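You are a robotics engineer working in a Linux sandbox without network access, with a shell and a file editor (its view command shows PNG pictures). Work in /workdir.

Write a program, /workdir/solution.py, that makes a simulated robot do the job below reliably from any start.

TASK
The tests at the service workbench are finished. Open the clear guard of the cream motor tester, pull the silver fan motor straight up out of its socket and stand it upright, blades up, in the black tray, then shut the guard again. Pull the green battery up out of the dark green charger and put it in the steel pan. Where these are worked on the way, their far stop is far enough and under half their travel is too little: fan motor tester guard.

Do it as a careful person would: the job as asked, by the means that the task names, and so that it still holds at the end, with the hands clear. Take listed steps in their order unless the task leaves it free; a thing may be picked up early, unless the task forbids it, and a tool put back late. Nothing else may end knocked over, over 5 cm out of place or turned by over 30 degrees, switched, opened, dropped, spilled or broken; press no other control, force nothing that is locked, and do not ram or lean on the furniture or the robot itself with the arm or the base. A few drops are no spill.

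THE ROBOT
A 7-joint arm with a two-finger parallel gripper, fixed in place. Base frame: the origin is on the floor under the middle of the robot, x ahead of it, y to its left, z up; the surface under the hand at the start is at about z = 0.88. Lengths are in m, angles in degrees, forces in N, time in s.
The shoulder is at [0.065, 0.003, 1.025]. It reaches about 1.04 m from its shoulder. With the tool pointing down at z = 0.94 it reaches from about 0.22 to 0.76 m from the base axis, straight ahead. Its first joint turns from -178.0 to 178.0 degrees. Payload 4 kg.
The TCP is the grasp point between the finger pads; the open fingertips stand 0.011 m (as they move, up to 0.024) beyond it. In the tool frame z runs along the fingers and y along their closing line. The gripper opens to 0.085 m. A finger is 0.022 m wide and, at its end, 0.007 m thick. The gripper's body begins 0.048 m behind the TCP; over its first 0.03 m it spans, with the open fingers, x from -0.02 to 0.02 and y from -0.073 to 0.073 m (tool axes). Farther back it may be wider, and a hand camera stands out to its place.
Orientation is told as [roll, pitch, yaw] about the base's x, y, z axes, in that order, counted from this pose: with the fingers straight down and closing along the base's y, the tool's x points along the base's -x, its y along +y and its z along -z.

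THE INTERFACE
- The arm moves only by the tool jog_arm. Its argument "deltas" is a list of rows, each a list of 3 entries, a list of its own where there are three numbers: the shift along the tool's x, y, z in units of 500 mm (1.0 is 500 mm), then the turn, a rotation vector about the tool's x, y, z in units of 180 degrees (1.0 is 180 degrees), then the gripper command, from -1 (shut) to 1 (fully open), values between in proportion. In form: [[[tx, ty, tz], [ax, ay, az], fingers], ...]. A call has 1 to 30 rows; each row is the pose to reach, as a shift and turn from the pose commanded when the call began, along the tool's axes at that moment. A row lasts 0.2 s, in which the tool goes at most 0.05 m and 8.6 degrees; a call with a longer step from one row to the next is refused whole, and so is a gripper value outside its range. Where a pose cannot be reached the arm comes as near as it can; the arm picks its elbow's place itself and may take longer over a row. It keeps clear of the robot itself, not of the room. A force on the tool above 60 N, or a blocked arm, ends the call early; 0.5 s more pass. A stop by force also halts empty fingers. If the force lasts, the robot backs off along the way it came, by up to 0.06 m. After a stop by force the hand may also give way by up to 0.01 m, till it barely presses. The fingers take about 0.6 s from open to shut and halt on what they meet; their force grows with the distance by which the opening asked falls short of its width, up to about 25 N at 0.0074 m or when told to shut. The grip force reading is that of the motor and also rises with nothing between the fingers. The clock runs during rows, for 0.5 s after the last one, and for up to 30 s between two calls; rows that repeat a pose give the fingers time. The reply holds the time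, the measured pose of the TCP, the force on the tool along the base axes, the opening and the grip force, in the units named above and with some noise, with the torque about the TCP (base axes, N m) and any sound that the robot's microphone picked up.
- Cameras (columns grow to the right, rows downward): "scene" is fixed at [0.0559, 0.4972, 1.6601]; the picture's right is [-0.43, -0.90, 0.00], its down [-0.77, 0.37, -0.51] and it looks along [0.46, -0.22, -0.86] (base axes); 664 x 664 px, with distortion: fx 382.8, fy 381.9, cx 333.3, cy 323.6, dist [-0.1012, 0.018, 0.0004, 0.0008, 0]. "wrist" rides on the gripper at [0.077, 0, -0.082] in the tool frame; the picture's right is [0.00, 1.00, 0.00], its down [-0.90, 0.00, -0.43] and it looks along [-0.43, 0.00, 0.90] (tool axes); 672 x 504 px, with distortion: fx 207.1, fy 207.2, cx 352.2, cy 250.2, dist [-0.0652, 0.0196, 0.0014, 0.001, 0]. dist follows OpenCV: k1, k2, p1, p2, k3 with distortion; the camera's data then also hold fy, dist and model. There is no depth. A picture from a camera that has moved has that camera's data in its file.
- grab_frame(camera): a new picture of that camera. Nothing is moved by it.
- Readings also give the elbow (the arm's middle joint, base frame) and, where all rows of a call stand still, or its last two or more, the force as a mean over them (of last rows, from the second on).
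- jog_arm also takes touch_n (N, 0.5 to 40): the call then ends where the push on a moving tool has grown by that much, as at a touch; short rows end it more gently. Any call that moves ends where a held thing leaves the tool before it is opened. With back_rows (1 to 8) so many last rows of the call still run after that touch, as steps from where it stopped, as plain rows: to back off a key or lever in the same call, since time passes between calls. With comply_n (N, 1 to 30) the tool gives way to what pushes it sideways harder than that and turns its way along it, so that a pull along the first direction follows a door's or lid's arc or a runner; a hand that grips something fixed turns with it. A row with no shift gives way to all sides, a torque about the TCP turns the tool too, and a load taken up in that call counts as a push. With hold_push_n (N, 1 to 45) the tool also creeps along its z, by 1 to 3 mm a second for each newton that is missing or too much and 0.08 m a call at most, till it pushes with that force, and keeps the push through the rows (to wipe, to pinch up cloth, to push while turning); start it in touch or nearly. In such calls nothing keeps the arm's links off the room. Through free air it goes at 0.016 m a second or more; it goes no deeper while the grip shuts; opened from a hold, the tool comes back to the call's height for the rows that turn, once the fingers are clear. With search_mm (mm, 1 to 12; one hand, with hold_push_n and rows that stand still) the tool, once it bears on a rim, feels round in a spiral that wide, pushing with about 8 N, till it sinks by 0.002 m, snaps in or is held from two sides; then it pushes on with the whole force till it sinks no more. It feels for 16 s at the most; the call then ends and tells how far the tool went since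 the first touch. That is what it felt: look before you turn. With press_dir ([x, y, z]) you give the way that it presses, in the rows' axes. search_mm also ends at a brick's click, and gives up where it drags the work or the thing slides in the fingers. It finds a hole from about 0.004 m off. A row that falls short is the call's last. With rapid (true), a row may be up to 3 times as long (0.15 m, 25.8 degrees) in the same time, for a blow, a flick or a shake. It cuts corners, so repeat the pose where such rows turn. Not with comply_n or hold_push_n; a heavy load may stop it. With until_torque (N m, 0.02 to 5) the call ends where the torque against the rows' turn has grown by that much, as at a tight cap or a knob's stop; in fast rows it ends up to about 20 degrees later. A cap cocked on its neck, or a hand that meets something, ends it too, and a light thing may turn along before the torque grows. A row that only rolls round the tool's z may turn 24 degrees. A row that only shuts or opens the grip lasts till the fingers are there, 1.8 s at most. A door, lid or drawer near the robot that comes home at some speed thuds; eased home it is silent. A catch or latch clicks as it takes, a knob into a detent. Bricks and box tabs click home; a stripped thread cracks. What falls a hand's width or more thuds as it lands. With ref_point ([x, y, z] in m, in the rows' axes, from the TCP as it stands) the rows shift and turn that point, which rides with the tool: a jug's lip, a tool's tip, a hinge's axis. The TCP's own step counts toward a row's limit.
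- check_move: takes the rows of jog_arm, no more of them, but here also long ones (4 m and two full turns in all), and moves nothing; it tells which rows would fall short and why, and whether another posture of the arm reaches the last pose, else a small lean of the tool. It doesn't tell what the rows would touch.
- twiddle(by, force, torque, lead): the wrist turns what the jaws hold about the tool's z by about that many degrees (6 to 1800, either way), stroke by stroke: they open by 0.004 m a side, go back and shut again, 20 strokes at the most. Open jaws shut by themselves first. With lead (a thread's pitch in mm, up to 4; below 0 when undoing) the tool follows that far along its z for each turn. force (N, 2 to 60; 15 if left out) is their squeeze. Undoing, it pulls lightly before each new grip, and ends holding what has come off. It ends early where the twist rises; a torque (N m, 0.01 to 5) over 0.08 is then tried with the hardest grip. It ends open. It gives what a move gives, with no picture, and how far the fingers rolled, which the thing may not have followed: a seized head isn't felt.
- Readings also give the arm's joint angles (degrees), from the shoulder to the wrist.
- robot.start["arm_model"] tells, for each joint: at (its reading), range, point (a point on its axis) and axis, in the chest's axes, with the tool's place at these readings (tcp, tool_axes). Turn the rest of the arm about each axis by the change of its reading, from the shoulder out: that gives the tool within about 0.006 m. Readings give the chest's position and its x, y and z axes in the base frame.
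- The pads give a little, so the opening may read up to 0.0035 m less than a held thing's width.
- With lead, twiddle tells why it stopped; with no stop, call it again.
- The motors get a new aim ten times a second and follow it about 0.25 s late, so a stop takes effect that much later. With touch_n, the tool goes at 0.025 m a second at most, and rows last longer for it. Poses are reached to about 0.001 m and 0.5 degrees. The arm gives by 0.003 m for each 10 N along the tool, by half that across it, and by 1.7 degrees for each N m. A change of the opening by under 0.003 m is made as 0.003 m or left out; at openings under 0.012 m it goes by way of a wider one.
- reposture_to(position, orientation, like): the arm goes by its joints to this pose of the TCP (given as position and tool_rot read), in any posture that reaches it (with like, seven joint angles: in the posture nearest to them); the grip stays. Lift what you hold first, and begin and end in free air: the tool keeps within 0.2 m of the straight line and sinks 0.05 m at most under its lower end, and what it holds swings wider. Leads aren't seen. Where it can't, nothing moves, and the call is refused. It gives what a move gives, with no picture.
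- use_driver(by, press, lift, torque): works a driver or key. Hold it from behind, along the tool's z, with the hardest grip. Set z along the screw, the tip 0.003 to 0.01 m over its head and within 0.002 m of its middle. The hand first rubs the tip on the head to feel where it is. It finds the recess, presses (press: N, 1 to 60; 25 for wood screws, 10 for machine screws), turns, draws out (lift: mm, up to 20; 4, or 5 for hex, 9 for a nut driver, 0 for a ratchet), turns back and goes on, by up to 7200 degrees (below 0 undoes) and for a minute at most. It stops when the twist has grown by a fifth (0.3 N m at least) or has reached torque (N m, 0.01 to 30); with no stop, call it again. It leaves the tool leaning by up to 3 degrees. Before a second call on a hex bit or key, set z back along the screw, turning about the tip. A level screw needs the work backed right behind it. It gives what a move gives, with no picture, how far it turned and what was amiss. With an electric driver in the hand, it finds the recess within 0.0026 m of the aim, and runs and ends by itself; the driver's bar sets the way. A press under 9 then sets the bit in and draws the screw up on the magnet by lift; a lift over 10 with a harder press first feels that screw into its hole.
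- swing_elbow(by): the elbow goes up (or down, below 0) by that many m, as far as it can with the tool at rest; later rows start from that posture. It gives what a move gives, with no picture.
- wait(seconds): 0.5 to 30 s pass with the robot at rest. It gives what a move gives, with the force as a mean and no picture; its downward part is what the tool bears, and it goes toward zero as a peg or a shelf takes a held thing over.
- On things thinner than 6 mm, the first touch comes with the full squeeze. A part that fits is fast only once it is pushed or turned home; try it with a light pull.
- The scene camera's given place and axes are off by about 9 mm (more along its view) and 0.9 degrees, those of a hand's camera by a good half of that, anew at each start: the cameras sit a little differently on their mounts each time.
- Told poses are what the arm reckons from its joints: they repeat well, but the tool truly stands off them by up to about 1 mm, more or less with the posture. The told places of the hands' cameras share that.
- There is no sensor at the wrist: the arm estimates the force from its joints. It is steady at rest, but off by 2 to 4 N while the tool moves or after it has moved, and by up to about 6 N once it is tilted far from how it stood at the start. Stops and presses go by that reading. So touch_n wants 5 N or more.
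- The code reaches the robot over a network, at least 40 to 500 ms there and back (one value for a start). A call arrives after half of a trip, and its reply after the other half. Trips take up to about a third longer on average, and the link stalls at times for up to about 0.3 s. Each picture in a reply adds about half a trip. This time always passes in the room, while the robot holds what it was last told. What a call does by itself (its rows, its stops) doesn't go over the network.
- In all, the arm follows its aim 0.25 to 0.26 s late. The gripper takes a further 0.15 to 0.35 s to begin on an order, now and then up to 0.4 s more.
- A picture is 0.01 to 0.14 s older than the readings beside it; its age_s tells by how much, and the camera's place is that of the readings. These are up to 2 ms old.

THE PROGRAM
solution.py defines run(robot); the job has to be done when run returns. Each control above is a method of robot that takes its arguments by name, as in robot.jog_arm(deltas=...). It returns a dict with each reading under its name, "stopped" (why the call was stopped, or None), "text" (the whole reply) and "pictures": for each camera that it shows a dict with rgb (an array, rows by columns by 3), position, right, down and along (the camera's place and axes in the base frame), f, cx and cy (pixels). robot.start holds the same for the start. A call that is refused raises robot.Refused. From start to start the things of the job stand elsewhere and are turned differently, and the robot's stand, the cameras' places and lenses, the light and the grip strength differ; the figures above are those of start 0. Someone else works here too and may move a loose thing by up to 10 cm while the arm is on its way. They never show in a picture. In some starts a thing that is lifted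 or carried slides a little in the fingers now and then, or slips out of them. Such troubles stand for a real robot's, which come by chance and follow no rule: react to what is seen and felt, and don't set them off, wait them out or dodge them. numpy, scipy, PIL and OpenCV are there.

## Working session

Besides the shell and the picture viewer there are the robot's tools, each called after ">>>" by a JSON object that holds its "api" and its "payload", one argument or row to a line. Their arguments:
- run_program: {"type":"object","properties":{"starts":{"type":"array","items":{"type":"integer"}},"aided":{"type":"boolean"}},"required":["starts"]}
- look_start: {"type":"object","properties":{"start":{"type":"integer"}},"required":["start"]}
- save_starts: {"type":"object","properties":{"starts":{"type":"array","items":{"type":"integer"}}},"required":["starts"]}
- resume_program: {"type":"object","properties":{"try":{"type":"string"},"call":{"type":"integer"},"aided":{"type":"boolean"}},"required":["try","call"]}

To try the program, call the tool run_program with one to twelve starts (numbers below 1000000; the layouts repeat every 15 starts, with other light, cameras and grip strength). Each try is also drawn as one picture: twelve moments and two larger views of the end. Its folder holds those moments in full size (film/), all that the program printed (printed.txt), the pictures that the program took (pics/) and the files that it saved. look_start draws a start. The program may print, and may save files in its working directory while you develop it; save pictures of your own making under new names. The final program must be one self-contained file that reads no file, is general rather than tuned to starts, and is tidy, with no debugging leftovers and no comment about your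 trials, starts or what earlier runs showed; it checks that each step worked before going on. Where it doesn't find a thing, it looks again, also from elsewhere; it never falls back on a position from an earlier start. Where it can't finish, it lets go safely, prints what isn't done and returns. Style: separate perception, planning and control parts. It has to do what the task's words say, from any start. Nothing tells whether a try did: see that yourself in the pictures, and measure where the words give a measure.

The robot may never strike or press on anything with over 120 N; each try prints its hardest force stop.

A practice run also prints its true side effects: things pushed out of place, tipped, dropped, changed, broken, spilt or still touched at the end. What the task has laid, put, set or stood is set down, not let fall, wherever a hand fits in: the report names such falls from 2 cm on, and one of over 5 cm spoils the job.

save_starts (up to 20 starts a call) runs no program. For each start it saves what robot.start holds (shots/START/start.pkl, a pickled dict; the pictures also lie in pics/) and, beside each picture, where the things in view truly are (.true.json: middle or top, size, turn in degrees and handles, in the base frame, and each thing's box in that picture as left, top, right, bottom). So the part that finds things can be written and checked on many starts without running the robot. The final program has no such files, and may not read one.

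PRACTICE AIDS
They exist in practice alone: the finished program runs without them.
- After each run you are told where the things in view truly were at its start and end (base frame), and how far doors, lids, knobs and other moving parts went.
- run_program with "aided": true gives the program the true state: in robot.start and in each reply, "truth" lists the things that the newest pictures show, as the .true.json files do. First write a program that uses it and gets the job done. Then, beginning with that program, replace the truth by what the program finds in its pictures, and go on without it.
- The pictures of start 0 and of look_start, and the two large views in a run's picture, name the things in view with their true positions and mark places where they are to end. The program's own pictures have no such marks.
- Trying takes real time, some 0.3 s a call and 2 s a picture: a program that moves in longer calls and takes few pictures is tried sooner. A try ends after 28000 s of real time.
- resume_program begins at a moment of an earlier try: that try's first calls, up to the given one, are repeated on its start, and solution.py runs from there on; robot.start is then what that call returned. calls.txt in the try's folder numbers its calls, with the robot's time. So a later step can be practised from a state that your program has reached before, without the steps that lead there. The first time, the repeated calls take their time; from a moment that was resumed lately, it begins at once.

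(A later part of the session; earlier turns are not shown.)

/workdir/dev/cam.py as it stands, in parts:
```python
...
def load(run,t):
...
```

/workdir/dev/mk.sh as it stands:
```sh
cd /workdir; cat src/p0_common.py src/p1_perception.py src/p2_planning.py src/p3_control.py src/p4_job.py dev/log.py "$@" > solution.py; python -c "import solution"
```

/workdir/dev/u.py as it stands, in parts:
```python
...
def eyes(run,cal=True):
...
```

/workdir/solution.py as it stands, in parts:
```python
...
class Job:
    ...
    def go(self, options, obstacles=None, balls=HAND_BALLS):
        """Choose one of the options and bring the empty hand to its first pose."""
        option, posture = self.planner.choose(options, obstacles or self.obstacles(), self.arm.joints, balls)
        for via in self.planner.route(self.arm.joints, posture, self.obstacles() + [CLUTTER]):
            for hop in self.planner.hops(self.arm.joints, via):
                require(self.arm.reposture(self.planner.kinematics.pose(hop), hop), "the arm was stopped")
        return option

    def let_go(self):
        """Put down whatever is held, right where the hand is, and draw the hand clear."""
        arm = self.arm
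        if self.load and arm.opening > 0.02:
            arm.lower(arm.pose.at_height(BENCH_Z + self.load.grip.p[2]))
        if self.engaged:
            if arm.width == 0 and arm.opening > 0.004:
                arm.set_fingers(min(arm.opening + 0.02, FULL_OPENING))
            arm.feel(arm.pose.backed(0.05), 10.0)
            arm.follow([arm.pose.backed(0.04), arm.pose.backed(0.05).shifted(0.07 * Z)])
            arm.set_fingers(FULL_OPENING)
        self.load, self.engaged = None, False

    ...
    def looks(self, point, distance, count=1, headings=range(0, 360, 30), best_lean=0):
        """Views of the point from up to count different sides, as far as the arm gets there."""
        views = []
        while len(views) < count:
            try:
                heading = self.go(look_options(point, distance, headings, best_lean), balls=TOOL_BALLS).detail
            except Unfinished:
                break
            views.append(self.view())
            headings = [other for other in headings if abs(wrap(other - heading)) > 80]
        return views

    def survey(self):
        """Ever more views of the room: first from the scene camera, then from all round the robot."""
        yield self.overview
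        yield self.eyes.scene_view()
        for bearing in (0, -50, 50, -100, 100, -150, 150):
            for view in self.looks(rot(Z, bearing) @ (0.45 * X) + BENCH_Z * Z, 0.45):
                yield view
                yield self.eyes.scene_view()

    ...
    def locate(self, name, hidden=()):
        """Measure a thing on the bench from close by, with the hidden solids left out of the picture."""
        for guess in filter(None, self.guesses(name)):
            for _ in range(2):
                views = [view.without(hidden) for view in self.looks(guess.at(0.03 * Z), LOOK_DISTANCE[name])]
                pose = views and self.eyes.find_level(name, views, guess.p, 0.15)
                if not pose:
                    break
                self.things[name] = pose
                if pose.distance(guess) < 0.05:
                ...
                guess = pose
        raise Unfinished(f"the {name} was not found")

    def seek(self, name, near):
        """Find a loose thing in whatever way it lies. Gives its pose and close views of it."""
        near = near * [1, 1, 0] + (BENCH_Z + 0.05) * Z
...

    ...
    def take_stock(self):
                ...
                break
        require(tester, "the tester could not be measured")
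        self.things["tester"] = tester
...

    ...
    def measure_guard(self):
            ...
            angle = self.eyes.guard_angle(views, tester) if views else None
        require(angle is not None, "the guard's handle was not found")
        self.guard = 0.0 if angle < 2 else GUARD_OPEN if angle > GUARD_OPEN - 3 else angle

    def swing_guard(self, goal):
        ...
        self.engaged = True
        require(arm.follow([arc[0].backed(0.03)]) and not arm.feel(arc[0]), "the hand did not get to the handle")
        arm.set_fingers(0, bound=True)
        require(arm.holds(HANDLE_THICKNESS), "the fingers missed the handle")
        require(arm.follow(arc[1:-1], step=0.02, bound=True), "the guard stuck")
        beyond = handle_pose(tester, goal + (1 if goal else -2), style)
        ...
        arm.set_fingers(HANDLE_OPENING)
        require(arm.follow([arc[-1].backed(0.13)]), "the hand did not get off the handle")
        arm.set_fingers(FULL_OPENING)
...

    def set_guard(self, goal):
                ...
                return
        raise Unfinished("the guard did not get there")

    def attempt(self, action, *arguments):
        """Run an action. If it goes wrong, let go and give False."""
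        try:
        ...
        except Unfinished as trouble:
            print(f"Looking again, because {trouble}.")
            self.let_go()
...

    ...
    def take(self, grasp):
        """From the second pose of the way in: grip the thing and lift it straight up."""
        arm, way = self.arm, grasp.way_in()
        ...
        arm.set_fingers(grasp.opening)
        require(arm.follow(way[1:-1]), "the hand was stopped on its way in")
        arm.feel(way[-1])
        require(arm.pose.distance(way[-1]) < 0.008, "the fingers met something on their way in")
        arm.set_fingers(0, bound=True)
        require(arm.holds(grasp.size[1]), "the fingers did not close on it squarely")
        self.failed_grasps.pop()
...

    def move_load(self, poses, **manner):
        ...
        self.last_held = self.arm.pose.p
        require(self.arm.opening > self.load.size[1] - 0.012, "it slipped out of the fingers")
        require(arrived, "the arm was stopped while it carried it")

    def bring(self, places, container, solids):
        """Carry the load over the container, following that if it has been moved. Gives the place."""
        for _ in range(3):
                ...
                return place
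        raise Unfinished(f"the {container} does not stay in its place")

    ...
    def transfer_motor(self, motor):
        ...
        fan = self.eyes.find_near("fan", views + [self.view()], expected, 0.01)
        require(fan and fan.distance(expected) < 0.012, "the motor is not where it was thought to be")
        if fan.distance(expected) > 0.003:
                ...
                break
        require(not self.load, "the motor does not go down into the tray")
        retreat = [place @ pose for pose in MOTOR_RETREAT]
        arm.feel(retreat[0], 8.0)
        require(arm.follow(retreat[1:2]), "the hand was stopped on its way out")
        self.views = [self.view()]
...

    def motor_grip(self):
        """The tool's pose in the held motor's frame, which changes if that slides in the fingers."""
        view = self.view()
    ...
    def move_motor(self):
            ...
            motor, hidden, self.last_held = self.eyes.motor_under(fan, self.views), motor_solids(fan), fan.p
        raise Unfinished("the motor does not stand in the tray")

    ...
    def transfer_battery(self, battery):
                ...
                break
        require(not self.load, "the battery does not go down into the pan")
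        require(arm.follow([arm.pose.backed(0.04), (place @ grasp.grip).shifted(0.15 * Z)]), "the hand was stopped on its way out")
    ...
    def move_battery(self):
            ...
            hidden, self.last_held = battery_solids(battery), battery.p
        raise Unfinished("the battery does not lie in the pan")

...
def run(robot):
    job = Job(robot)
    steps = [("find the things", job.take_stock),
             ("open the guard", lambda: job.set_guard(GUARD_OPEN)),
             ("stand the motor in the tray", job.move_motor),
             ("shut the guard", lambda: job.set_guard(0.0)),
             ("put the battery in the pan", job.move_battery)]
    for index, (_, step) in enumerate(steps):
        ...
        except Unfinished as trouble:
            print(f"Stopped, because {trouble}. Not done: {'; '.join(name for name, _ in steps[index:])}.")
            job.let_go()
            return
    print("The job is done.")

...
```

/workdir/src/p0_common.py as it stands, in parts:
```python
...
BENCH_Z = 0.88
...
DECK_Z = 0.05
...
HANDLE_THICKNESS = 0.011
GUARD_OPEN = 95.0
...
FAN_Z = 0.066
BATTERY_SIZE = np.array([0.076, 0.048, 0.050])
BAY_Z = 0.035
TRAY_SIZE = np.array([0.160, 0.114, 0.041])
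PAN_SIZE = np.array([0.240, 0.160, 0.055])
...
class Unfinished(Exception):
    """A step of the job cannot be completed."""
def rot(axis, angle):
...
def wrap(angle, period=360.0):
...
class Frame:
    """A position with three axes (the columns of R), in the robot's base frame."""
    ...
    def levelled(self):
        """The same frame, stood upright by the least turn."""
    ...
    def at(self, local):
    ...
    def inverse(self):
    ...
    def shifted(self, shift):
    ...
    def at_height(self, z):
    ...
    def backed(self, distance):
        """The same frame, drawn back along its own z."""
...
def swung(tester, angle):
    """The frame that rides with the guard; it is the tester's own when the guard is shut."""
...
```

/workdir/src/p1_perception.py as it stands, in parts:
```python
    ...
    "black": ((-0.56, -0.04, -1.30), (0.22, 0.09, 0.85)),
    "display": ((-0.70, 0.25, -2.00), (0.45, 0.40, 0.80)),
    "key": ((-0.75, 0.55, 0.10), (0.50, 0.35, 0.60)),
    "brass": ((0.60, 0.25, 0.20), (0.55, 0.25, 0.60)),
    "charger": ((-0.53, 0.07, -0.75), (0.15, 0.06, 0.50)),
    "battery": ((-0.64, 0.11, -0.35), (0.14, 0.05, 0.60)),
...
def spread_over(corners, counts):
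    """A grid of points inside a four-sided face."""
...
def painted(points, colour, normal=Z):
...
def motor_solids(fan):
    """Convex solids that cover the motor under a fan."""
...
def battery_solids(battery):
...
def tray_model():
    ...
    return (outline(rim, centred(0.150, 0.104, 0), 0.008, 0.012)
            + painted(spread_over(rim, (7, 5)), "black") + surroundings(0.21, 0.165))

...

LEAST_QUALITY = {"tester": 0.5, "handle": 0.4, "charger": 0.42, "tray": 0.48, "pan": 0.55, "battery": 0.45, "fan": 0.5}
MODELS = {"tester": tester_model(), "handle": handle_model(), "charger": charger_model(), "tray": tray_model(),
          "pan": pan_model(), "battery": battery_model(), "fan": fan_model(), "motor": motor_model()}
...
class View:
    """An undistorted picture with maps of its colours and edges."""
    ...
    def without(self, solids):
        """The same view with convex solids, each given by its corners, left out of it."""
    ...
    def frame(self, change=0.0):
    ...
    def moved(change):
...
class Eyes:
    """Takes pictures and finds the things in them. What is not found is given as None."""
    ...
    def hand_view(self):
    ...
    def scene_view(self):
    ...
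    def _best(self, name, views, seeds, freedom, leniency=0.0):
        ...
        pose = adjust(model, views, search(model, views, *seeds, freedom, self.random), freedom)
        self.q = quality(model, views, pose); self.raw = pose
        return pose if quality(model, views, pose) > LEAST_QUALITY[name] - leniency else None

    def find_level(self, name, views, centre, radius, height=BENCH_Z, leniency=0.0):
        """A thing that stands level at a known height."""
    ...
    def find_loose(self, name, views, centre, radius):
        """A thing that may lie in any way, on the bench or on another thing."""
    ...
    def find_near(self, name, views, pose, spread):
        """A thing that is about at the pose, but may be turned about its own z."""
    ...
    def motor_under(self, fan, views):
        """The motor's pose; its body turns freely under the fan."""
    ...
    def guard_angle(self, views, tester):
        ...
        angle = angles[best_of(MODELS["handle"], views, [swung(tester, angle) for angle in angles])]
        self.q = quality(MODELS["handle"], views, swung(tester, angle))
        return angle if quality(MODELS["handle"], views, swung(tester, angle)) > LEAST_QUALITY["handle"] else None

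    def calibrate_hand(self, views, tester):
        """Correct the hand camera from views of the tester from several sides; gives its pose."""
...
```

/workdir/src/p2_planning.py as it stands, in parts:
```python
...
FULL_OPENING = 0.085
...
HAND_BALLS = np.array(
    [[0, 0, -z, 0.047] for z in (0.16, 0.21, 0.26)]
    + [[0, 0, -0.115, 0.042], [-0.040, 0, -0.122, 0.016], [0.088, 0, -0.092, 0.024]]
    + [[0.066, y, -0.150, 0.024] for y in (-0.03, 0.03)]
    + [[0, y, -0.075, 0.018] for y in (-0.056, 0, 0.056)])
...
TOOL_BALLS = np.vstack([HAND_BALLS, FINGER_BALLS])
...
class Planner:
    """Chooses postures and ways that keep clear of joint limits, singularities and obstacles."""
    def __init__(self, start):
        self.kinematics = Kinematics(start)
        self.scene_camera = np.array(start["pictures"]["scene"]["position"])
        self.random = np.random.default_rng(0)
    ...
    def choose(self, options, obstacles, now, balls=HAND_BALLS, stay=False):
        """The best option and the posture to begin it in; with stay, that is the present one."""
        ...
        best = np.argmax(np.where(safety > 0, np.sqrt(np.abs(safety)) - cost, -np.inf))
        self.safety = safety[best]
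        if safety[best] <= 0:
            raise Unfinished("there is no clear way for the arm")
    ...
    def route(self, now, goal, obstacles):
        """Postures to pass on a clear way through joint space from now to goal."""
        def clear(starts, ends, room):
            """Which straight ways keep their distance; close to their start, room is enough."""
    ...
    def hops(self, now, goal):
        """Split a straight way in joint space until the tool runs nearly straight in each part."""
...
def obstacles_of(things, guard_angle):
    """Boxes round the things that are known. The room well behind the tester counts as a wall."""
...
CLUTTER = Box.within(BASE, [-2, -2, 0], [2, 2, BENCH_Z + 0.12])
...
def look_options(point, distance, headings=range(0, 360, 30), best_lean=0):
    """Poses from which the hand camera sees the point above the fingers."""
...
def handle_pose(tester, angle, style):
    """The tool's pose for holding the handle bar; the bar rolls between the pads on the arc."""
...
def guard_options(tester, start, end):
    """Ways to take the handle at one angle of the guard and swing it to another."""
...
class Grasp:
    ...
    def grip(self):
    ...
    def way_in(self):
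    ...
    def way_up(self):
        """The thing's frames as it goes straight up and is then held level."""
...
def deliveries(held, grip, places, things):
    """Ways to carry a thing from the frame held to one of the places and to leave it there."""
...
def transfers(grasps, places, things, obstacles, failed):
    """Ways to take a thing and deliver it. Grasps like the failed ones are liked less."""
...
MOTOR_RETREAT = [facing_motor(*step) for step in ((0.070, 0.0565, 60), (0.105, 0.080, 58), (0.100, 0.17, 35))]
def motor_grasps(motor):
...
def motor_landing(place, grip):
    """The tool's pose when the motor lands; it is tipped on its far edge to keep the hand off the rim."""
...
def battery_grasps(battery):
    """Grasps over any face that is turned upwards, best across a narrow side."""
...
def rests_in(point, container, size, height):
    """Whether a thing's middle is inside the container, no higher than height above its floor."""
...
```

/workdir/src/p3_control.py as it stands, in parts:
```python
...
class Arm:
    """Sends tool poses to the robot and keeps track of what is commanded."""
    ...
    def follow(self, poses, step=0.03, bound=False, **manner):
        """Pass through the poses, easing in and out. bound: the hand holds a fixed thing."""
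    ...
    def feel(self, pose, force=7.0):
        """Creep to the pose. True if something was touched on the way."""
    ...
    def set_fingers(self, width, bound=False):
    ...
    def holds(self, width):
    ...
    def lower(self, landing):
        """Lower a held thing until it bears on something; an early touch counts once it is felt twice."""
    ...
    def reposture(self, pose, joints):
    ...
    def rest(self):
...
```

```bash
cd /workdir && python - <<'E'
import re
p='src/p1_perception.py';s=open(p).read()
s=s.replace('''    "brass": ((0.60, 0.25, 0.20), (0.55, 0.25, 0.60)),\n''','')
s=s.replace('''    "display":''','''    "glossy black": ((-0.56, -0.04, -1.00), (0.22, 0.09, 1.30)),\n    "display":''',1)
s=s.replace('''painted(spread_over(rim, (7, 5)), "black")''','''painted(spread_over(rim, (7, 5)), "glossy black")''')
s=s.replace('''"tray": 0.48, "pan": 0.55, "battery": 0.45''','''"tray": 0.57, "pan": 0.55, "battery": 0.55''')
s=s.replace('''        self.q = quality(model, views, pose); self.raw = pose\n''','')
s=s.replace('''        self.q = quality(MODELS["handle"], views, swung(tester, angle))\n''','')
s=s.replace('''        return angle if quality(MODELS["handle"], views, swung(tester, angle)) > LEAST_QUALITY["handle"] else None''',
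'''        seen = quality(MODELS["handle"], views, swung(tester, angle)) > LEAST_QUALITY["handle"]
        return angle if seen else None''')
open(p,'w').write(s.rstrip('\n')+'\n\n\n')
p='src/p2_planning.py';s=open(p).read()
s=s.replace('''        self.safety = safety[best]\n''','')
open(p,'w').write(s.rstrip('\n')+'\n\n\n')
for p in('src/p0_common.py','src/p3_control.py'):
    s=open(p).read();open(p,'w').write(s.rstrip('\n')+'\n\n\n')
E
cat > src/p4_job.py <<'E'
# ======================================================================================
# The job
# ======================================================================================

ATTEMPTS = 6
HANDLE_OPENING = 0.032

# The point of each thing that the hand camera is aimed at, and from how far.
SIGHTS = {"tester": ([-0.13, 0, DECK_Z], 0.34), "charger": ([0, 0, BAY_Z], 0.29),
          "tray": ([0, 0, 0.03], 0.30), "pan": ([0, 0, 0.03], 0.33)}


def require(condition, trouble):
    if not condition:
        raise Unfinished(trouble)


class Job:
    def __init__(self, robot):
        self.arm, self.eyes, self.planner = Arm(robot), Eyes(robot), Planner(robot.start)
        self.overview = View(robot.start["pictures"]["scene"], self.eyes.scene_camera)
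        self.things = {}
        self.guard = 0.0
        self.engaged = False   # the hand is down among the things
        self.load = None       # the grasp in which a thing is held
        self.last_held = None  # where the thing in work was last known to be
        self.failed_grasps = []

    # ---- Getting about

    def obstacles(self):
        return obstacles_of(self.things, self.guard)

    def go(self, options, obstacles=None, balls=HAND_BALLS):
        """Choose one of the options and bring the empty hand to its first pose."""
        option, posture = self.planner.choose(options, obstacles or self.obstacles(), self.arm.joints, balls)
        for via in self.planner.route(self.arm.joints, posture, self.obstacles() + [CLUTTER]):
            for hop in self.planner.hops(self.arm.joints, via):
                require(self.arm.reposture(self.planner.kinematics.pose(hop), hop), "the arm was stopped")
        return option

    def let_go(self):
        """Put down whatever is held, right where the hand is, and draw the hand clear."""
        arm = self.arm
        if self.load and arm.opening > 0.02:
            arm.lower(arm.pose.at_height(BENCH_Z + self.load.grip.p[2]))
        if self.engaged:
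            if arm.width == 0 and arm.opening > 0.004:
                arm.set_fingers(min(arm.opening + 0.02, FULL_OPENING))
            arm.feel(arm.pose.backed(0.05), 10.0)
            arm.follow([arm.pose.backed(0.04), arm.pose.backed(0.05).shifted(0.07 * Z)])
            arm.set_fingers(FULL_OPENING)
        self.load, self.engaged = None, False

    def attempt(self, action, *arguments):
        """Run an action. If it goes wrong, let go and give False."""
        try:
            action(*arguments)
            return True
        except Unfinished as trouble:
            print(f"Looking again, because {trouble}.")
            self.let_go()
            return False

    # ---- Looking

    def view(self):
        self.arm.rest()
        return self.eyes.hand_view()

    def looks(self, point, distance, count=1, headings=range(0, 360, 30), best_lean=0):
        """Views of the point from up to count different sides, as far as the arm gets there."""
        views = []
        while len(views) < count:
            try:
                heading = self.go(look_options(point, distance, headings, best_lean), balls=TOOL_BALLS).detail
            except Unfinished:
                break
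            views.append(self.view())
            headings = [other for other in headings if abs(wrap(other - heading)) > 80]
        return views

    def survey(self):
        """Ever more views of the room: first from the scene camera, then from all round the robot."""
        yield self.overview
        yield self.eyes.scene_view()
        for bearing in (0, -50, 50, -100, 100, -150, 150):
            for view in self.looks(rot(Z, bearing) @ (0.45 * X) + BENCH_Z * Z, 0.45):
                yield view
                yield self.eyes.scene_view()

    def guesses(self, name):
        if name in self.things:
            yield self.things[name]
        for view in self.survey():
            yield self.eyes.find_level(name, [view], 0.1 * X, 0.8, leniency=0.1)

    def locate(self, name, hidden=()):
        """Measure a thing on the bench from close by, with the hidden solids left out of the picture."""
        aim, distance = SIGHTS[name]
        for guess in filter(None, self.guesses(name)):
            for _ in range(2):
                views = [view.without(hidden) for view in self.looks(guess.at(aim), distance)]
                pose = views and self.eyes.find_level(name, views, guess.p, 0.15)
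                if not pose:
                    break
                self.things[name] = pose
                if pose.distance(guess) < 0.05:
                    return views
                guess = pose
        raise Unfinished(f"the {name} was not found")

    def seek(self, name, near):
        """Find a loose thing in whatever way it lies. Gives its pose and close views of it."""
        near = near * [1, 1, 0] + (BENCH_Z + 0.05) * Z
        sweeps = [(near, 0.30, 0.15), (near, 0.40, 0.30)]
        sweeps += [(near + rot(Z, bearing) @ (0.2 * X), 0.33, 0.2) for bearing in range(0, 360, 90)]
        for point, distance, radius in sweeps:
            views = self.looks(point, distance, 3, best_lean=20)
            pose = views and self.eyes.find_loose(name, views, point, radius)
            if pose:
                views = self.looks(pose.p, 0.24, 3, best_lean=35) or views
                pose = self.eyes.find_loose(name, views, pose.p, 0.02)
            if pose:
                return pose, views
        raise Unfinished(f"the {name} was not found")

    def has_moved(self, name, load):
        """Look past the held thing's solids whether the container is seen elsewhere; note that place."""
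        views, old = [self.view().without(load)], self.things[name]
        pose = self.eyes.find_level(name, views, old.p, 0.13)
        if not pose or (pose.distance(old) < 0.012 and abs(wrap(pose.yaw - old.yaw, 180)) < 10):
            return False
        self.things[name] = pose
        return True

    def take_stock(self):
        """Find the things, and use the tester to correct the hand camera."""
        self.locate("tester")
        for _ in range(3):
            tester = self.things["tester"]
            views = [view for distance, sides in ((0.34, (-30, 0, 30)), (0.28, (-120, -90, 90, 120)))
                     for view in self.looks(tester.at(SIGHTS["tester"][0]), distance, 1, tester.yaw + np.array(sides))]
            tester = len(views) == 2 and self.eyes.calibrate_hand(views, tester)
            if tester:
                break
        require(tester, "the tester could not be measured")
        self.things["tester"] = tester
        for name in ("charger", "pan", "tray"):
            self.locate(name)

    # ---- The guard

    def measure_guard(self):
        tester = self.things["tester"]
        angle = self.eyes.guard_angle([self.view()], tester)
        if angle is None:
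            views = self.looks(tester.at([0, 0, 0.2]), 0.35, 2, best_lean=20)
            angle = self.eyes.guard_angle(views, tester) if views else None
        require(angle is not None, "the guard's handle was not found")
        self.guard = 0.0 if angle < 2 else GUARD_OPEN if angle > GUARD_OPEN - 3 else angle

    def swing_guard(self, goal):
        arm, tester = self.arm, self.things["tester"]
        style = self.go(guard_options(tester, self.guard, goal), obstacles_of(self.things, None)).detail
        self.measure_guard()
        arc = [handle_pose(tester, angle, style) for angle in np.linspace(self.guard, goal, 20)]
        arm.set_fingers(HANDLE_OPENING)
        self.engaged = True
        require(arm.follow([arc[0].backed(0.03)]) and not arm.feel(arc[0]), "the hand did not get to the handle")
        arm.set_fingers(0, bound=True)
        require(arm.holds(HANDLE_THICKNESS), "the fingers missed the handle")
        require(arm.follow(arc[1:-1], step=0.02, bound=True), "the guard stuck")
        beyond = handle_pose(tester, goal + (1 if goal else -2), style)
        arm.follow([beyond], step=0.003, bound=True, touch_n=15)
        arm.set_fingers(HANDLE_OPENING)
        require(arm.follow([arc[-1].backed(0.13)]), "the hand did not get off the handle")
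        arm.set_fingers(FULL_OPENING)
        self.engaged = False

    def set_guard(self, goal):
        for _ in range(ATTEMPTS):
            self.attempt(self.swing_guard, goal)
            self.measure_guard()
            if self.guard == goal:
                return
        raise Unfinished("the guard did not get there")

    # ---- Taking and placing

    def take(self, grasp):
        """From the second pose of the way in: grip the thing and lift it straight up."""
        arm, way = self.arm, grasp.way_in()
        self.failed_grasps.append(way[-1])
        arm.set_fingers(grasp.opening)
        require(arm.follow(way[1:-1]), "the hand was stopped on its way in")
        arm.feel(way[-1])
        require(arm.pose.distance(way[-1]) < 0.008, "the fingers met something on their way in")
        arm.set_fingers(0, bound=True)
        require(arm.holds(grasp.size[1]), "the fingers did not close on it squarely")
        self.failed_grasps.pop()
        self.load = grasp
        self.move_load([frame @ grasp.grip for frame in grasp.way_up()], step=0.006, bound=True)

    def check_load(self):
        self.last_held = self.arm.pose.p
        require(self.arm.opening > self.load.size[1] - 0.012, "it slipped out of the fingers")

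    def move_load(self, poses, **manner):
        arrived = self.arm.follow(poses, **manner)
        self.check_load()
        require(arrived, "the arm was stopped while it carried it")

    def carry(self, places):
        """Carry the load over the best of the places, and give that place."""
        held = (self.arm.commanded @ self.load.grip.inverse()).levelled()
        options = list(deliveries(held, self.load.grip, places(held, self.load, self.things), self.things))
        way, place = self.planner.choose(options, self.obstacles(), self.arm.joints, stay=True)[0].detail
        self.move_load(way, step=0.02)
        return place

    def bring(self, places, container, solids):
        """Carry the load over the container, following that if it has been moved. Gives the place."""
        for _ in range(3):
            place = self.carry(places)
            if not self.has_moved(container, solids(self.arm.pose @ self.load.grip.inverse())):
                return place
        raise Unfinished(f"the {container} does not stay in its place")

    def set_down(self, landing, leeway):
        """Lower the load and open the fingers; if it bears more than leeway too high, lift it again."""
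        arm, above = self.arm, self.arm.commanded
        self.move_load([landing.shifted(0.045 * Z)], step=0.01)
        arm.lower(landing)
        self.check_load()
        if arm.pose.p[2] > landing.p[2] + leeway:
            self.move_load([arm.pose.at_height(above.p[2]), above], step=0.01)
            return False
        arm.set_fingers(self.load.opening)
        self.load = None
        return True

    # ---- The motor

    def take_motor(self, motor):
        options = transfers(motor_grasps(motor), tray_places, self.things, self.obstacles(), self.failed_grasps)
        grasp = self.go(options).detail
        views = [self.view()]
        self.engaged = True
        require(self.arm.follow(grasp.way_in()[1:2]), "the hand was stopped on its way in")
        expected = grasp.frame.backed(-FAN_Z)
        fan = self.eyes.find_near("fan", views + [self.view()], expected, 0.01)
        require(fan and fan.distance(expected) < 0.012, "the motor is not where it was thought to be")
        if fan.distance(expected) > 0.003:
            grasp.frame = grasp.frame.shifted(fan.p - expected.p)
        self.take(grasp)

    def motor_grip(self):
        """The tool's pose in the held motor's frame, which changes if that slides in the fingers."""
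        view = self.view()
        held = self.arm.pose @ self.load.grip.inverse()
        fan = self.eyes.find_near("fan", [view], held.backed(-FAN_Z), 0.02)
        if not fan:
            return self.load.grip
        tilt = Rotation.align_vectors(fan.R[:, 2], held.R[:, 2])[0].as_matrix()
        return Frame(fan.p, tilt @ held.R).backed(FAN_Z).inverse() @ self.arm.pose

    def leave_motor(self, place):
        """Draw the hand out from under the blades. Gives views of the motor."""
        retreat, views = [place @ pose for pose in MOTOR_RETREAT], []
        self.arm.feel(retreat[0], 8.0)
        for pose in retreat[1:]:
            require(self.arm.follow([pose]), "the hand was stopped on its way out")
            views.append(self.view())
        self.engaged = False
        return views

    def transfer_motor(self, motor):
        self.take_motor(motor)
        place = self.bring(tray_places, "tray", lambda held: motor_solids(held.backed(-FAN_Z)))
        if not self.set_down(motor_landing(place, self.motor_grip()), 0.015):
            place = self.carry(seat_places)
            self.set_down(motor_landing(place, self.motor_grip()), np.inf)
            self.leave_motor(place)
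            raise Unfinished("the motor does not go down into the tray")
        views = self.leave_motor(place)
        fan = self.eyes.find_near("fan", views, place.backed(-FAN_Z), 0.03)
        require(fan and self.motor_stands(fan, views), "the motor is not seen standing in the tray")

    def motor_stands(self, fan, views):
        views = [view.without(motor_solids(fan)) for view in views]
        tray = self.eyes.find_level("tray", views, fan.p, 0.07, leniency=0.15)
        return bool(tray) and fan.tilt < 7 and rests_in(fan.p, tray, TRAY_SIZE, FAN_Z + 0.01)

    def move_motor(self):
        motor, hidden = self.things["tester"].shifted(DECK_Z * Z), []
        self.failed_grasps, self.last_held = [], motor.p
        for _ in range(ATTEMPTS):
            self.locate("tray", hidden)
            if self.attempt(self.transfer_motor, motor):
                return
            fan, views = self.seek("fan", self.last_held)
            if self.motor_stands(fan, views):
                return
            motor, hidden, self.last_held = self.eyes.motor_under(fan, views), motor_solids(fan), fan.p
        raise Unfinished("the motor does not stand in the tray")

    # ---- The battery

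    def transfer_battery(self, battery):
        arm = self.arm
        options = transfers(battery_grasps(battery), pan_places, self.things, self.obstacles(), self.failed_grasps)
        grasp = self.go(options).detail
        self.engaged = True
        self.take(grasp)
        relation = grasp.frame.inverse() @ battery
        for _ in range(2):
            place = self.bring(pan_places, "pan", lambda held: battery_solids(held @ relation))
            if self.set_down(place @ grasp.grip, 0.038):
                break
        require(not self.load, "the battery does not go down into the pan")
        way_out = [arm.pose.backed(0.04), (place @ grasp.grip).shifted(0.15 * Z)]
        require(arm.follow(way_out), "the hand was stopped on its way out")
        arm.set_fingers(FULL_OPENING)
        self.engaged = False
        views = self.looks(place.at(relation.p), 0.27, 2, best_lean=20)
        battery = views and self.eyes.find_loose("battery", views, place.p, 0.06)
        require(battery and self.battery_lies(battery, views), "the battery is not seen in the pan")

    def battery_lies(self, battery, views):
        views = [view.without(battery_solids(battery)) for view in views]
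        pan = self.eyes.find_level("pan", views, battery.p, 0.12, leniency=0.1)
        return bool(pan) and rests_in(battery.p, pan, PAN_SIZE, 0.045)

    def move_battery(self):
        views = self.locate("charger")
        middle = self.things["charger"].at([-0.02, -0.05, 0])
        battery = self.eyes.find_level("battery", views, middle, 0.1, BENCH_Z + BAY_Z + BATTERY_SIZE[2] / 2)
        battery, hidden = battery or self.seek("battery", middle)[0], []
        self.failed_grasps, self.last_held = [], battery.p
        for _ in range(ATTEMPTS):
            self.locate("pan", hidden)
            if self.attempt(self.transfer_battery, battery):
                return
            battery, views = self.seek("battery", self.last_held)
            if self.battery_lies(battery, views):
                return
            hidden, self.last_held = battery_solids(battery), battery.p
        raise Unfinished("the battery does not lie in the pan")


def run(robot):
    job = Job(robot)
    steps = [("find the things", job.take_stock),
             ("open the guard", lambda: job.set_guard(GUARD_OPEN)),
             ("stand the motor in the tray", job.move_motor),
             ("shut the guard", lambda: job.set_guard(0.0)),
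             ("put the battery in the pan", job.move_battery)]
    for index, (_, step) in enumerate(steps):
        try:
            step()
        except Unfinished as trouble:
            print(f"Stopped, because {trouble}. Not done: {'; '.join(name for name, _ in steps[index:])}.")
            job.let_go()
            return
    print("The job is done.")
E
cat > dev/log.py <<'E'


# ---- development logging ----
np.set_printoptions(precision=3,suppress=True,linewidth=200)
_ST={}
def _log(*a):
    with open('log.txt','a') as f: print('t%.0f'%_ST['job'].arm.reply['time'] if 'job' in _ST and hasattr(_ST['job'],'arm') else '',*a,file=f)
def _fmt(x):
    if isinstance(x,Frame): return '(%s y%.1f t%.1f)'%(x.p,x.yaw,x.tilt)
    if isinstance(x,(str,float,int,bool,np.ndarray)) or x is None: return str(x)[:40]
    if isinstance(x,(list,tuple)): return '[%d]'%len(x)
    return type(x).__name__
def _wrap(cls,name,extra=lambda s:'',args=True):
    f=getattr(cls,name)
    def g(s,*a,**k):
        if cls is Job: _ST['job']=s
        try: r=f(s,*a,**k)
        except Unfinished as e: _log(name,'RAISED',e); raise
        _log(name,*map(_fmt,a if args else ()),'->',_fmt(r),extra(s)); return r
    setattr(cls,name,g)
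_quality=quality
def quality(m,v,p):
    _ST['q'],_ST['raw']=_quality(m,v,p),p
    return _ST['q']
for _n in('find_level','find_loose','find_near'): _wrap(Eyes,_n,lambda s:'q%.2f'%_ST['q']+(' raw'+_fmt(_ST['raw']))*bool(_ST['q']<.57)+' pic%d'%_ST.get('pic',0))
_wrap(Eyes,'guard_angle',lambda s:'q%.2f'%_ST['q'],False)
_wrap(Eyes,'motor_under'); _wrap(Eyes,'calibrate_hand',lambda s:s.hand_camera.offset)
for _n in('__init__','has_moved','motor_grip','set_down','let_go','take','carry','seek','motor_stands','battery_lies'): _wrap(Job,_n,lambda s:'op %.4f tcp %s'%(s.arm.opening,s.arm.pose.p))
_wrap(Arm,'lower',lambda s:s.pose.p)
_wrap(Planner,'route',args=False)
_c=Planner.choose
def _choose(s,*a,**k):
    try: o,q=_c(s,*a,**k)
    except Unfinished as e: _log('choose RAISED',e,len(a[0])); raise
    if len(o.poses)>12: _log('choose cost %.2f n%d'%(o.cost,len(a[0])))
    return o,q
Planner.choose=_choose
_t=Arm._take
def _take(s,r,c=None):
    _t(s,r,c)
    x=[l for l in r.get('text','').split('\n') if 'sound' in l or 'hear' in l or 'out of reach' in l]
    if r.get('stopped') or x: _log('  stop:',str(r.get('stopped'))[:70],x,s.pose.p,'op',s.opening,r['force'])
Arm._take=_take
for _n in('hand_view','scene_view'):
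    def _mk(f):
        def g(s): _ST['pic']=_ST.get('pic',0)+1; return f(s)
        return g
    setattr(Eyes,_n,_mk(getattr(Eyes,_n)))
E
sh dev/mk.sh && awk 'length>120{print FILENAME":"FNR}' src/*.py; python -m pyflakes solution.py 2>&1 | head
```

```text
python3.13: No module named pyflakes
```

>>> {"api": "run_program", "payload": {
  "starts": [0,5,12]
}}

```text
start 0: the program ran to its end; ended at 257 s after 113 calls; force stops 0; side effects: none; picture: runs/021_start0/film.png
truly, at the start (base frame, m): fan motor tester guard middle [0.57, 0.51, 1.0], turned to -0.0 degrees (shut 0.0, open 95.0); fan motor middle [0.575, 0.51, 0.959], turned -90.0 degrees; tray top [0.29, 0.352, 0.884], turned -90.0 degrees; tool battery middle [0.7, 0.155, 0.94], turned -90.0 degrees; red pan top [0.303, 0.131, 0.884], turned -94.0 degrees; drip pan middle [0.303, 0.131, 0.907], turned -94.0 degrees; temperature logger middle [0.315, -0.118, 0.891], turned -87.0 degrees; temperature logger middle [0.315, -0.178, 0.891], turned -87.0 degrees; battery charger power switch middle [0.655, 0.005, 0.921], turned to -7.0 degrees (shut -7.0, open 7.0); temperature logger middle [0.315, -0.238, 0.891], turned -85.0 degrees; deli tray middle [0.29, 0.352, 0.9], turned -90.0 degrees; fan motor tester power switch middle [0.405, 0.41, 0.936], turned to -7.0 degrees (shut -7.0, open 7.0); temperature logger middle [0.315, -0.298, 0.891], turned -92.0 degrees; logger reader read key middle [0.485, -0.315, 0.924], slid to -0.0 (shut 0.0, open 0.003)
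truly, at the end (base frame, m): fan motor tester guard middle [0.57, 0.51, 1.0], turned to -0.0 degrees (shut 0.0, open 95.0); fan motor middle [0.295, 0.352, 0.913], turned -90.0 degrees; tool battery middle [0.305, 0.13, 0.909], turned -135.0 degrees; red pan top [0.303, 0.131, 0.884], turned -94.0 degrees; fan motor blades middle [0.295, 0.352, 0.95], turned to -0.9 degrees (shut 0.0, open 360.0); fan motor tester power switch middle [0.405, 0.41, 0.936], turned to -7.0 degrees (shut -7.0, open 7.0); deli tray middle [0.292, 0.352, 0.9], turned -90.0 degrees; drip pan middle [0.303, 0.131, 0.907], turned -94.0 degrees; fan motor tester test key middle [0.405, 0.47, 0.934], slid to -0.0 (shut 0.0, open 0.003); battery charger power switch middle [0.655, 0.005, 0.921], turned to -7.0 degrees (shut -7.0, open 7.0); temperature logger middle [0.315, -0.118, 0.891], turned -87.0 degrees
truly, parts that move: fan motor tester guard turns from 0 (shut) to 95 (open) degrees: -0 at the start, -0 to 94.9 on the way, -0 at the end; battery charger power switch turns from -7 (shut) to 7 (open) degrees: -7 at the start, -7 to -7 on the way, -7 at the end; fan motor tester power switch turns from -7 (shut) to 7 (open) degrees: -7 at the start, -7 to -7 on the way, -7 at the end; logger reader read key slides from 0 (shut) to 3 (open) mm: -0 at the start, -0 to -0 on the way, -0 at the end; fan motor tester test key slides from 0 (shut) to 3 (open) mm: -0 at the start, -0 to -0 on the way, -0 at the end; fan motor blades turns from 0 (shut) to 360 (open) degrees: 0 at the start, -0.9 to 0.1 on the way, -0.9 at the end; flaring tool screw turns from 0 (shut) to 720 (open) degrees: 0 at the start, 0 to 0 on the way, 0 at the end; flaring tool clamp turns from 0 (shut) to 110 (open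) degrees: -0 at the start, -0 to -0 on the way, -0 at the end
The job is done.

start 5: the program ran to its end; ended at 213 s after 113 calls; force stops 0; side effects: none; picture: runs/021_start5/film.png
truly, at the start (base frame, m): fan motor tester guard middle [0.52, 0.46, 1.0], turned to -0.0 degrees (shut 0.0, open 95.0); fan motor middle [0.525, 0.46, 0.959], turned -90.0 degrees; tray top [0.203, 0.432, 0.884], turned 102.0 degrees; tool battery middle [0.65, 0.105, 0.94], turned -90.0 degrees; red pan top [0.336, 0.167, 0.884], turned -23.0 degrees; battery charger power switch middle [0.605, -0.045, 0.921], turned to -7.0 degrees (shut -7.0, open 7.0); logger reader read key middle [0.435, -0.365, 0.924], slid to -0.0 (shut 0.0, open 0.003); temperature logger middle [0.265, -0.143, 0.891], turned -87.0 degrees; temperature logger middle [0.265, -0.203, 0.891], turned -85.0 degrees; temperature logger middle [0.265, -0.083, 0.891], turned -87.0 degrees; temperature logger middle [0.265, -0.263, 0.891], turned -92.0 degrees; logger reader print key middle [0.435, -0.418, 0.924], slid to -0.0 (shut 0.0, open 0.003); logger reader power switch middle [0.435, -0.47, 0.926], turned to -7.0 degrees (shut -7.0, open 7.0); drip pan middle [0.336, 0.167, 0.907], turned -23.0 degrees
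truly, at the end (base frame, m): fan motor tester guard middle [0.52, 0.46, 1.0], turned to -0.0 degrees (shut 0.0, open 95.0); fan motor middle [0.222, 0.438, 0.913], turned -74.0 degrees; tool battery middle [0.337, 0.168, 0.909], turned -90.0 degrees; red pan top [0.336, 0.167, 0.884], turned -23.0 degrees; fan motor tester power switch middle [0.355, 0.36, 0.936], turned to -7.0 degrees (shut -7.0, open 7.0); fan motor blades middle [0.222, 0.438, 0.95], turned to -27.8 degrees (shut 0.0, open 360.0); fan motor tester test key middle [0.355, 0.42, 0.934], slid to -0.0 (shut 0.0, open 0.003); drip pan middle [0.336, 0.167, 0.907], turned -23.0 degrees; deli tray middle [0.207, 0.432, 0.9], turned 104.0 degrees; temperature logger middle [0.265, -0.083, 0.891], turned -87.0 degrees
truly, parts that move: fan motor tester guard turns from 0 (shut) to 95 (open) degrees: -0 at the start, -0 to 95 on the way, -0 at the end; battery charger power switch turns from -7 (shut) to 7 (open) degrees: -7 at the start, -7 to -7 on the way, -7 at the end; logger reader read key slides from 0 (shut) to 3 (open) mm: -0 at the start, -0 to -0 on the way, -0 at the end; logger reader print key slides from 0 (shut) to 3 (open) mm: -0 at the start, -0 to -0 on the way, -0 at the end; logger reader power switch turns from -7 (shut) to 7 (open) degrees: -7 at the start, -7 to -7 on the way, -7 at the end; fan motor tester power switch turns from -7 (shut) to 7 (open) degrees: -7 at the start, -7 to -7 on the way, -7 at the end; fan motor blades turns from 0 (shut) to 360 (open) degrees: 0 at the start, -27.8 to 0 on the way, -27.8 at the end; fan motor tester test key slides from 0 (shut) to 3 (open) mm: -0 at the start, -0 to -0 on the way, -0 at the end
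The job is done.

start 12: the program ran to its end; ended at 293 s after 138 calls; force stops 0; side effects: none; picture: runs/021_start12/film.png
truly, at the start (base frame, m): fan motor tester guard middle [0.41, -0.47, 1.0], turned to -0.0 degrees (shut 0.0, open 95.0); fan motor middle [0.41, -0.475, 0.959], turned -180.0 degrees; tray top [0.446, -0.186, 0.884], turned 1.0 degrees; tool battery middle [0.055, -0.6, 0.94], turned -180.0 degrees; red pan top [0.066, -0.35, 0.884], turned -173.0 degrees; deli tray middle [0.446, -0.186, 0.9], turned 1.0 degrees; fan motor tester test key middle [0.37, -0.305, 0.934], slid to -0.0 (shut 0.0, open 0.003); fan motor tester power switch middle [0.31, -0.305, 0.936], turned to -7.0 degrees (shut -7.0, open 7.0)
truly, at the end (base frame, m): fan motor tester guard middle [0.41, -0.47, 1.0], turned to -0.0 degrees (shut 0.0, open 95.0); fan motor middle [0.452, -0.185, 0.913], turned -176.0 degrees; tool battery middle [0.067, -0.351, 0.909], turned -180.0 degrees; red pan top [0.066, -0.35, 0.884], turned -173.0 degrees; battery charger power switch middle [-0.095, -0.555, 0.921], turned to -7.0 degrees (shut -7.0, open 7.0); drip pan middle [0.066, -0.35, 0.907], turned -173.0 degrees; temperature logger middle [-0.143, -0.215, 0.891], turned -177.0 degrees; temperature logger middle [-0.203, -0.215, 0.891], turned -177.0 degrees; temperature logger middle [-0.263, -0.215, 0.891], turned -175.0 degrees; temperature logger middle [-0.323, -0.215, 0.891], turned 178.0 degrees; logger reader read key middle [-0.415, -0.385, 0.924], slid to -0.0 (shut 0.0, open 0.003); fan motor tester power switch middle [0.31, -0.305, 0.936], turned to -7.0 degrees (shut -7.0, open 7.0); logger reader print key middle [-0.468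, -0.385, 0.924], slid to -0.0 (shut 0.0, open 0.003)
truly, parts that move: fan motor tester guard turns from 0 (shut) to 95 (open) degrees: -0 at the start, -0 to 95 on the way, -0 at the end; fan motor tester test key slides from 0 (shut) to 3 (open) mm: -0 at the start, -0 to -0 on the way, -0 at the end; fan motor tester power switch turns from -7 (shut) to 7 (open) degrees: -7 at the start, -7 to -7 on the way, -7 at the end; fan motor blades turns from 0 (shut) to 360 (open) degrees: 0 at the start, -4 to 19.5 on the way, 19.5 at the end; flaring tool screw turns from 0 (shut) to 720 (open) degrees: 0 at the start, 0 to 0 on the way, 0 at the end; battery charger power switch turns from -7 (shut) to 7 (open) degrees: -7 at the start, -7 to -7 on the way, -7 at the end; flaring tool clamp turns from 0 (shut) to 110 (open) degrees: -0 at the start, -0 to -0 on the way, -0 at the end; flaring tool wing nut turns from 0 (shut) to 180 (open) degrees: 0 at the start, 0 to 0 on the way, 0 at the end
Looking again, because the motor is not seen standing in the tray.
The job is done.
```

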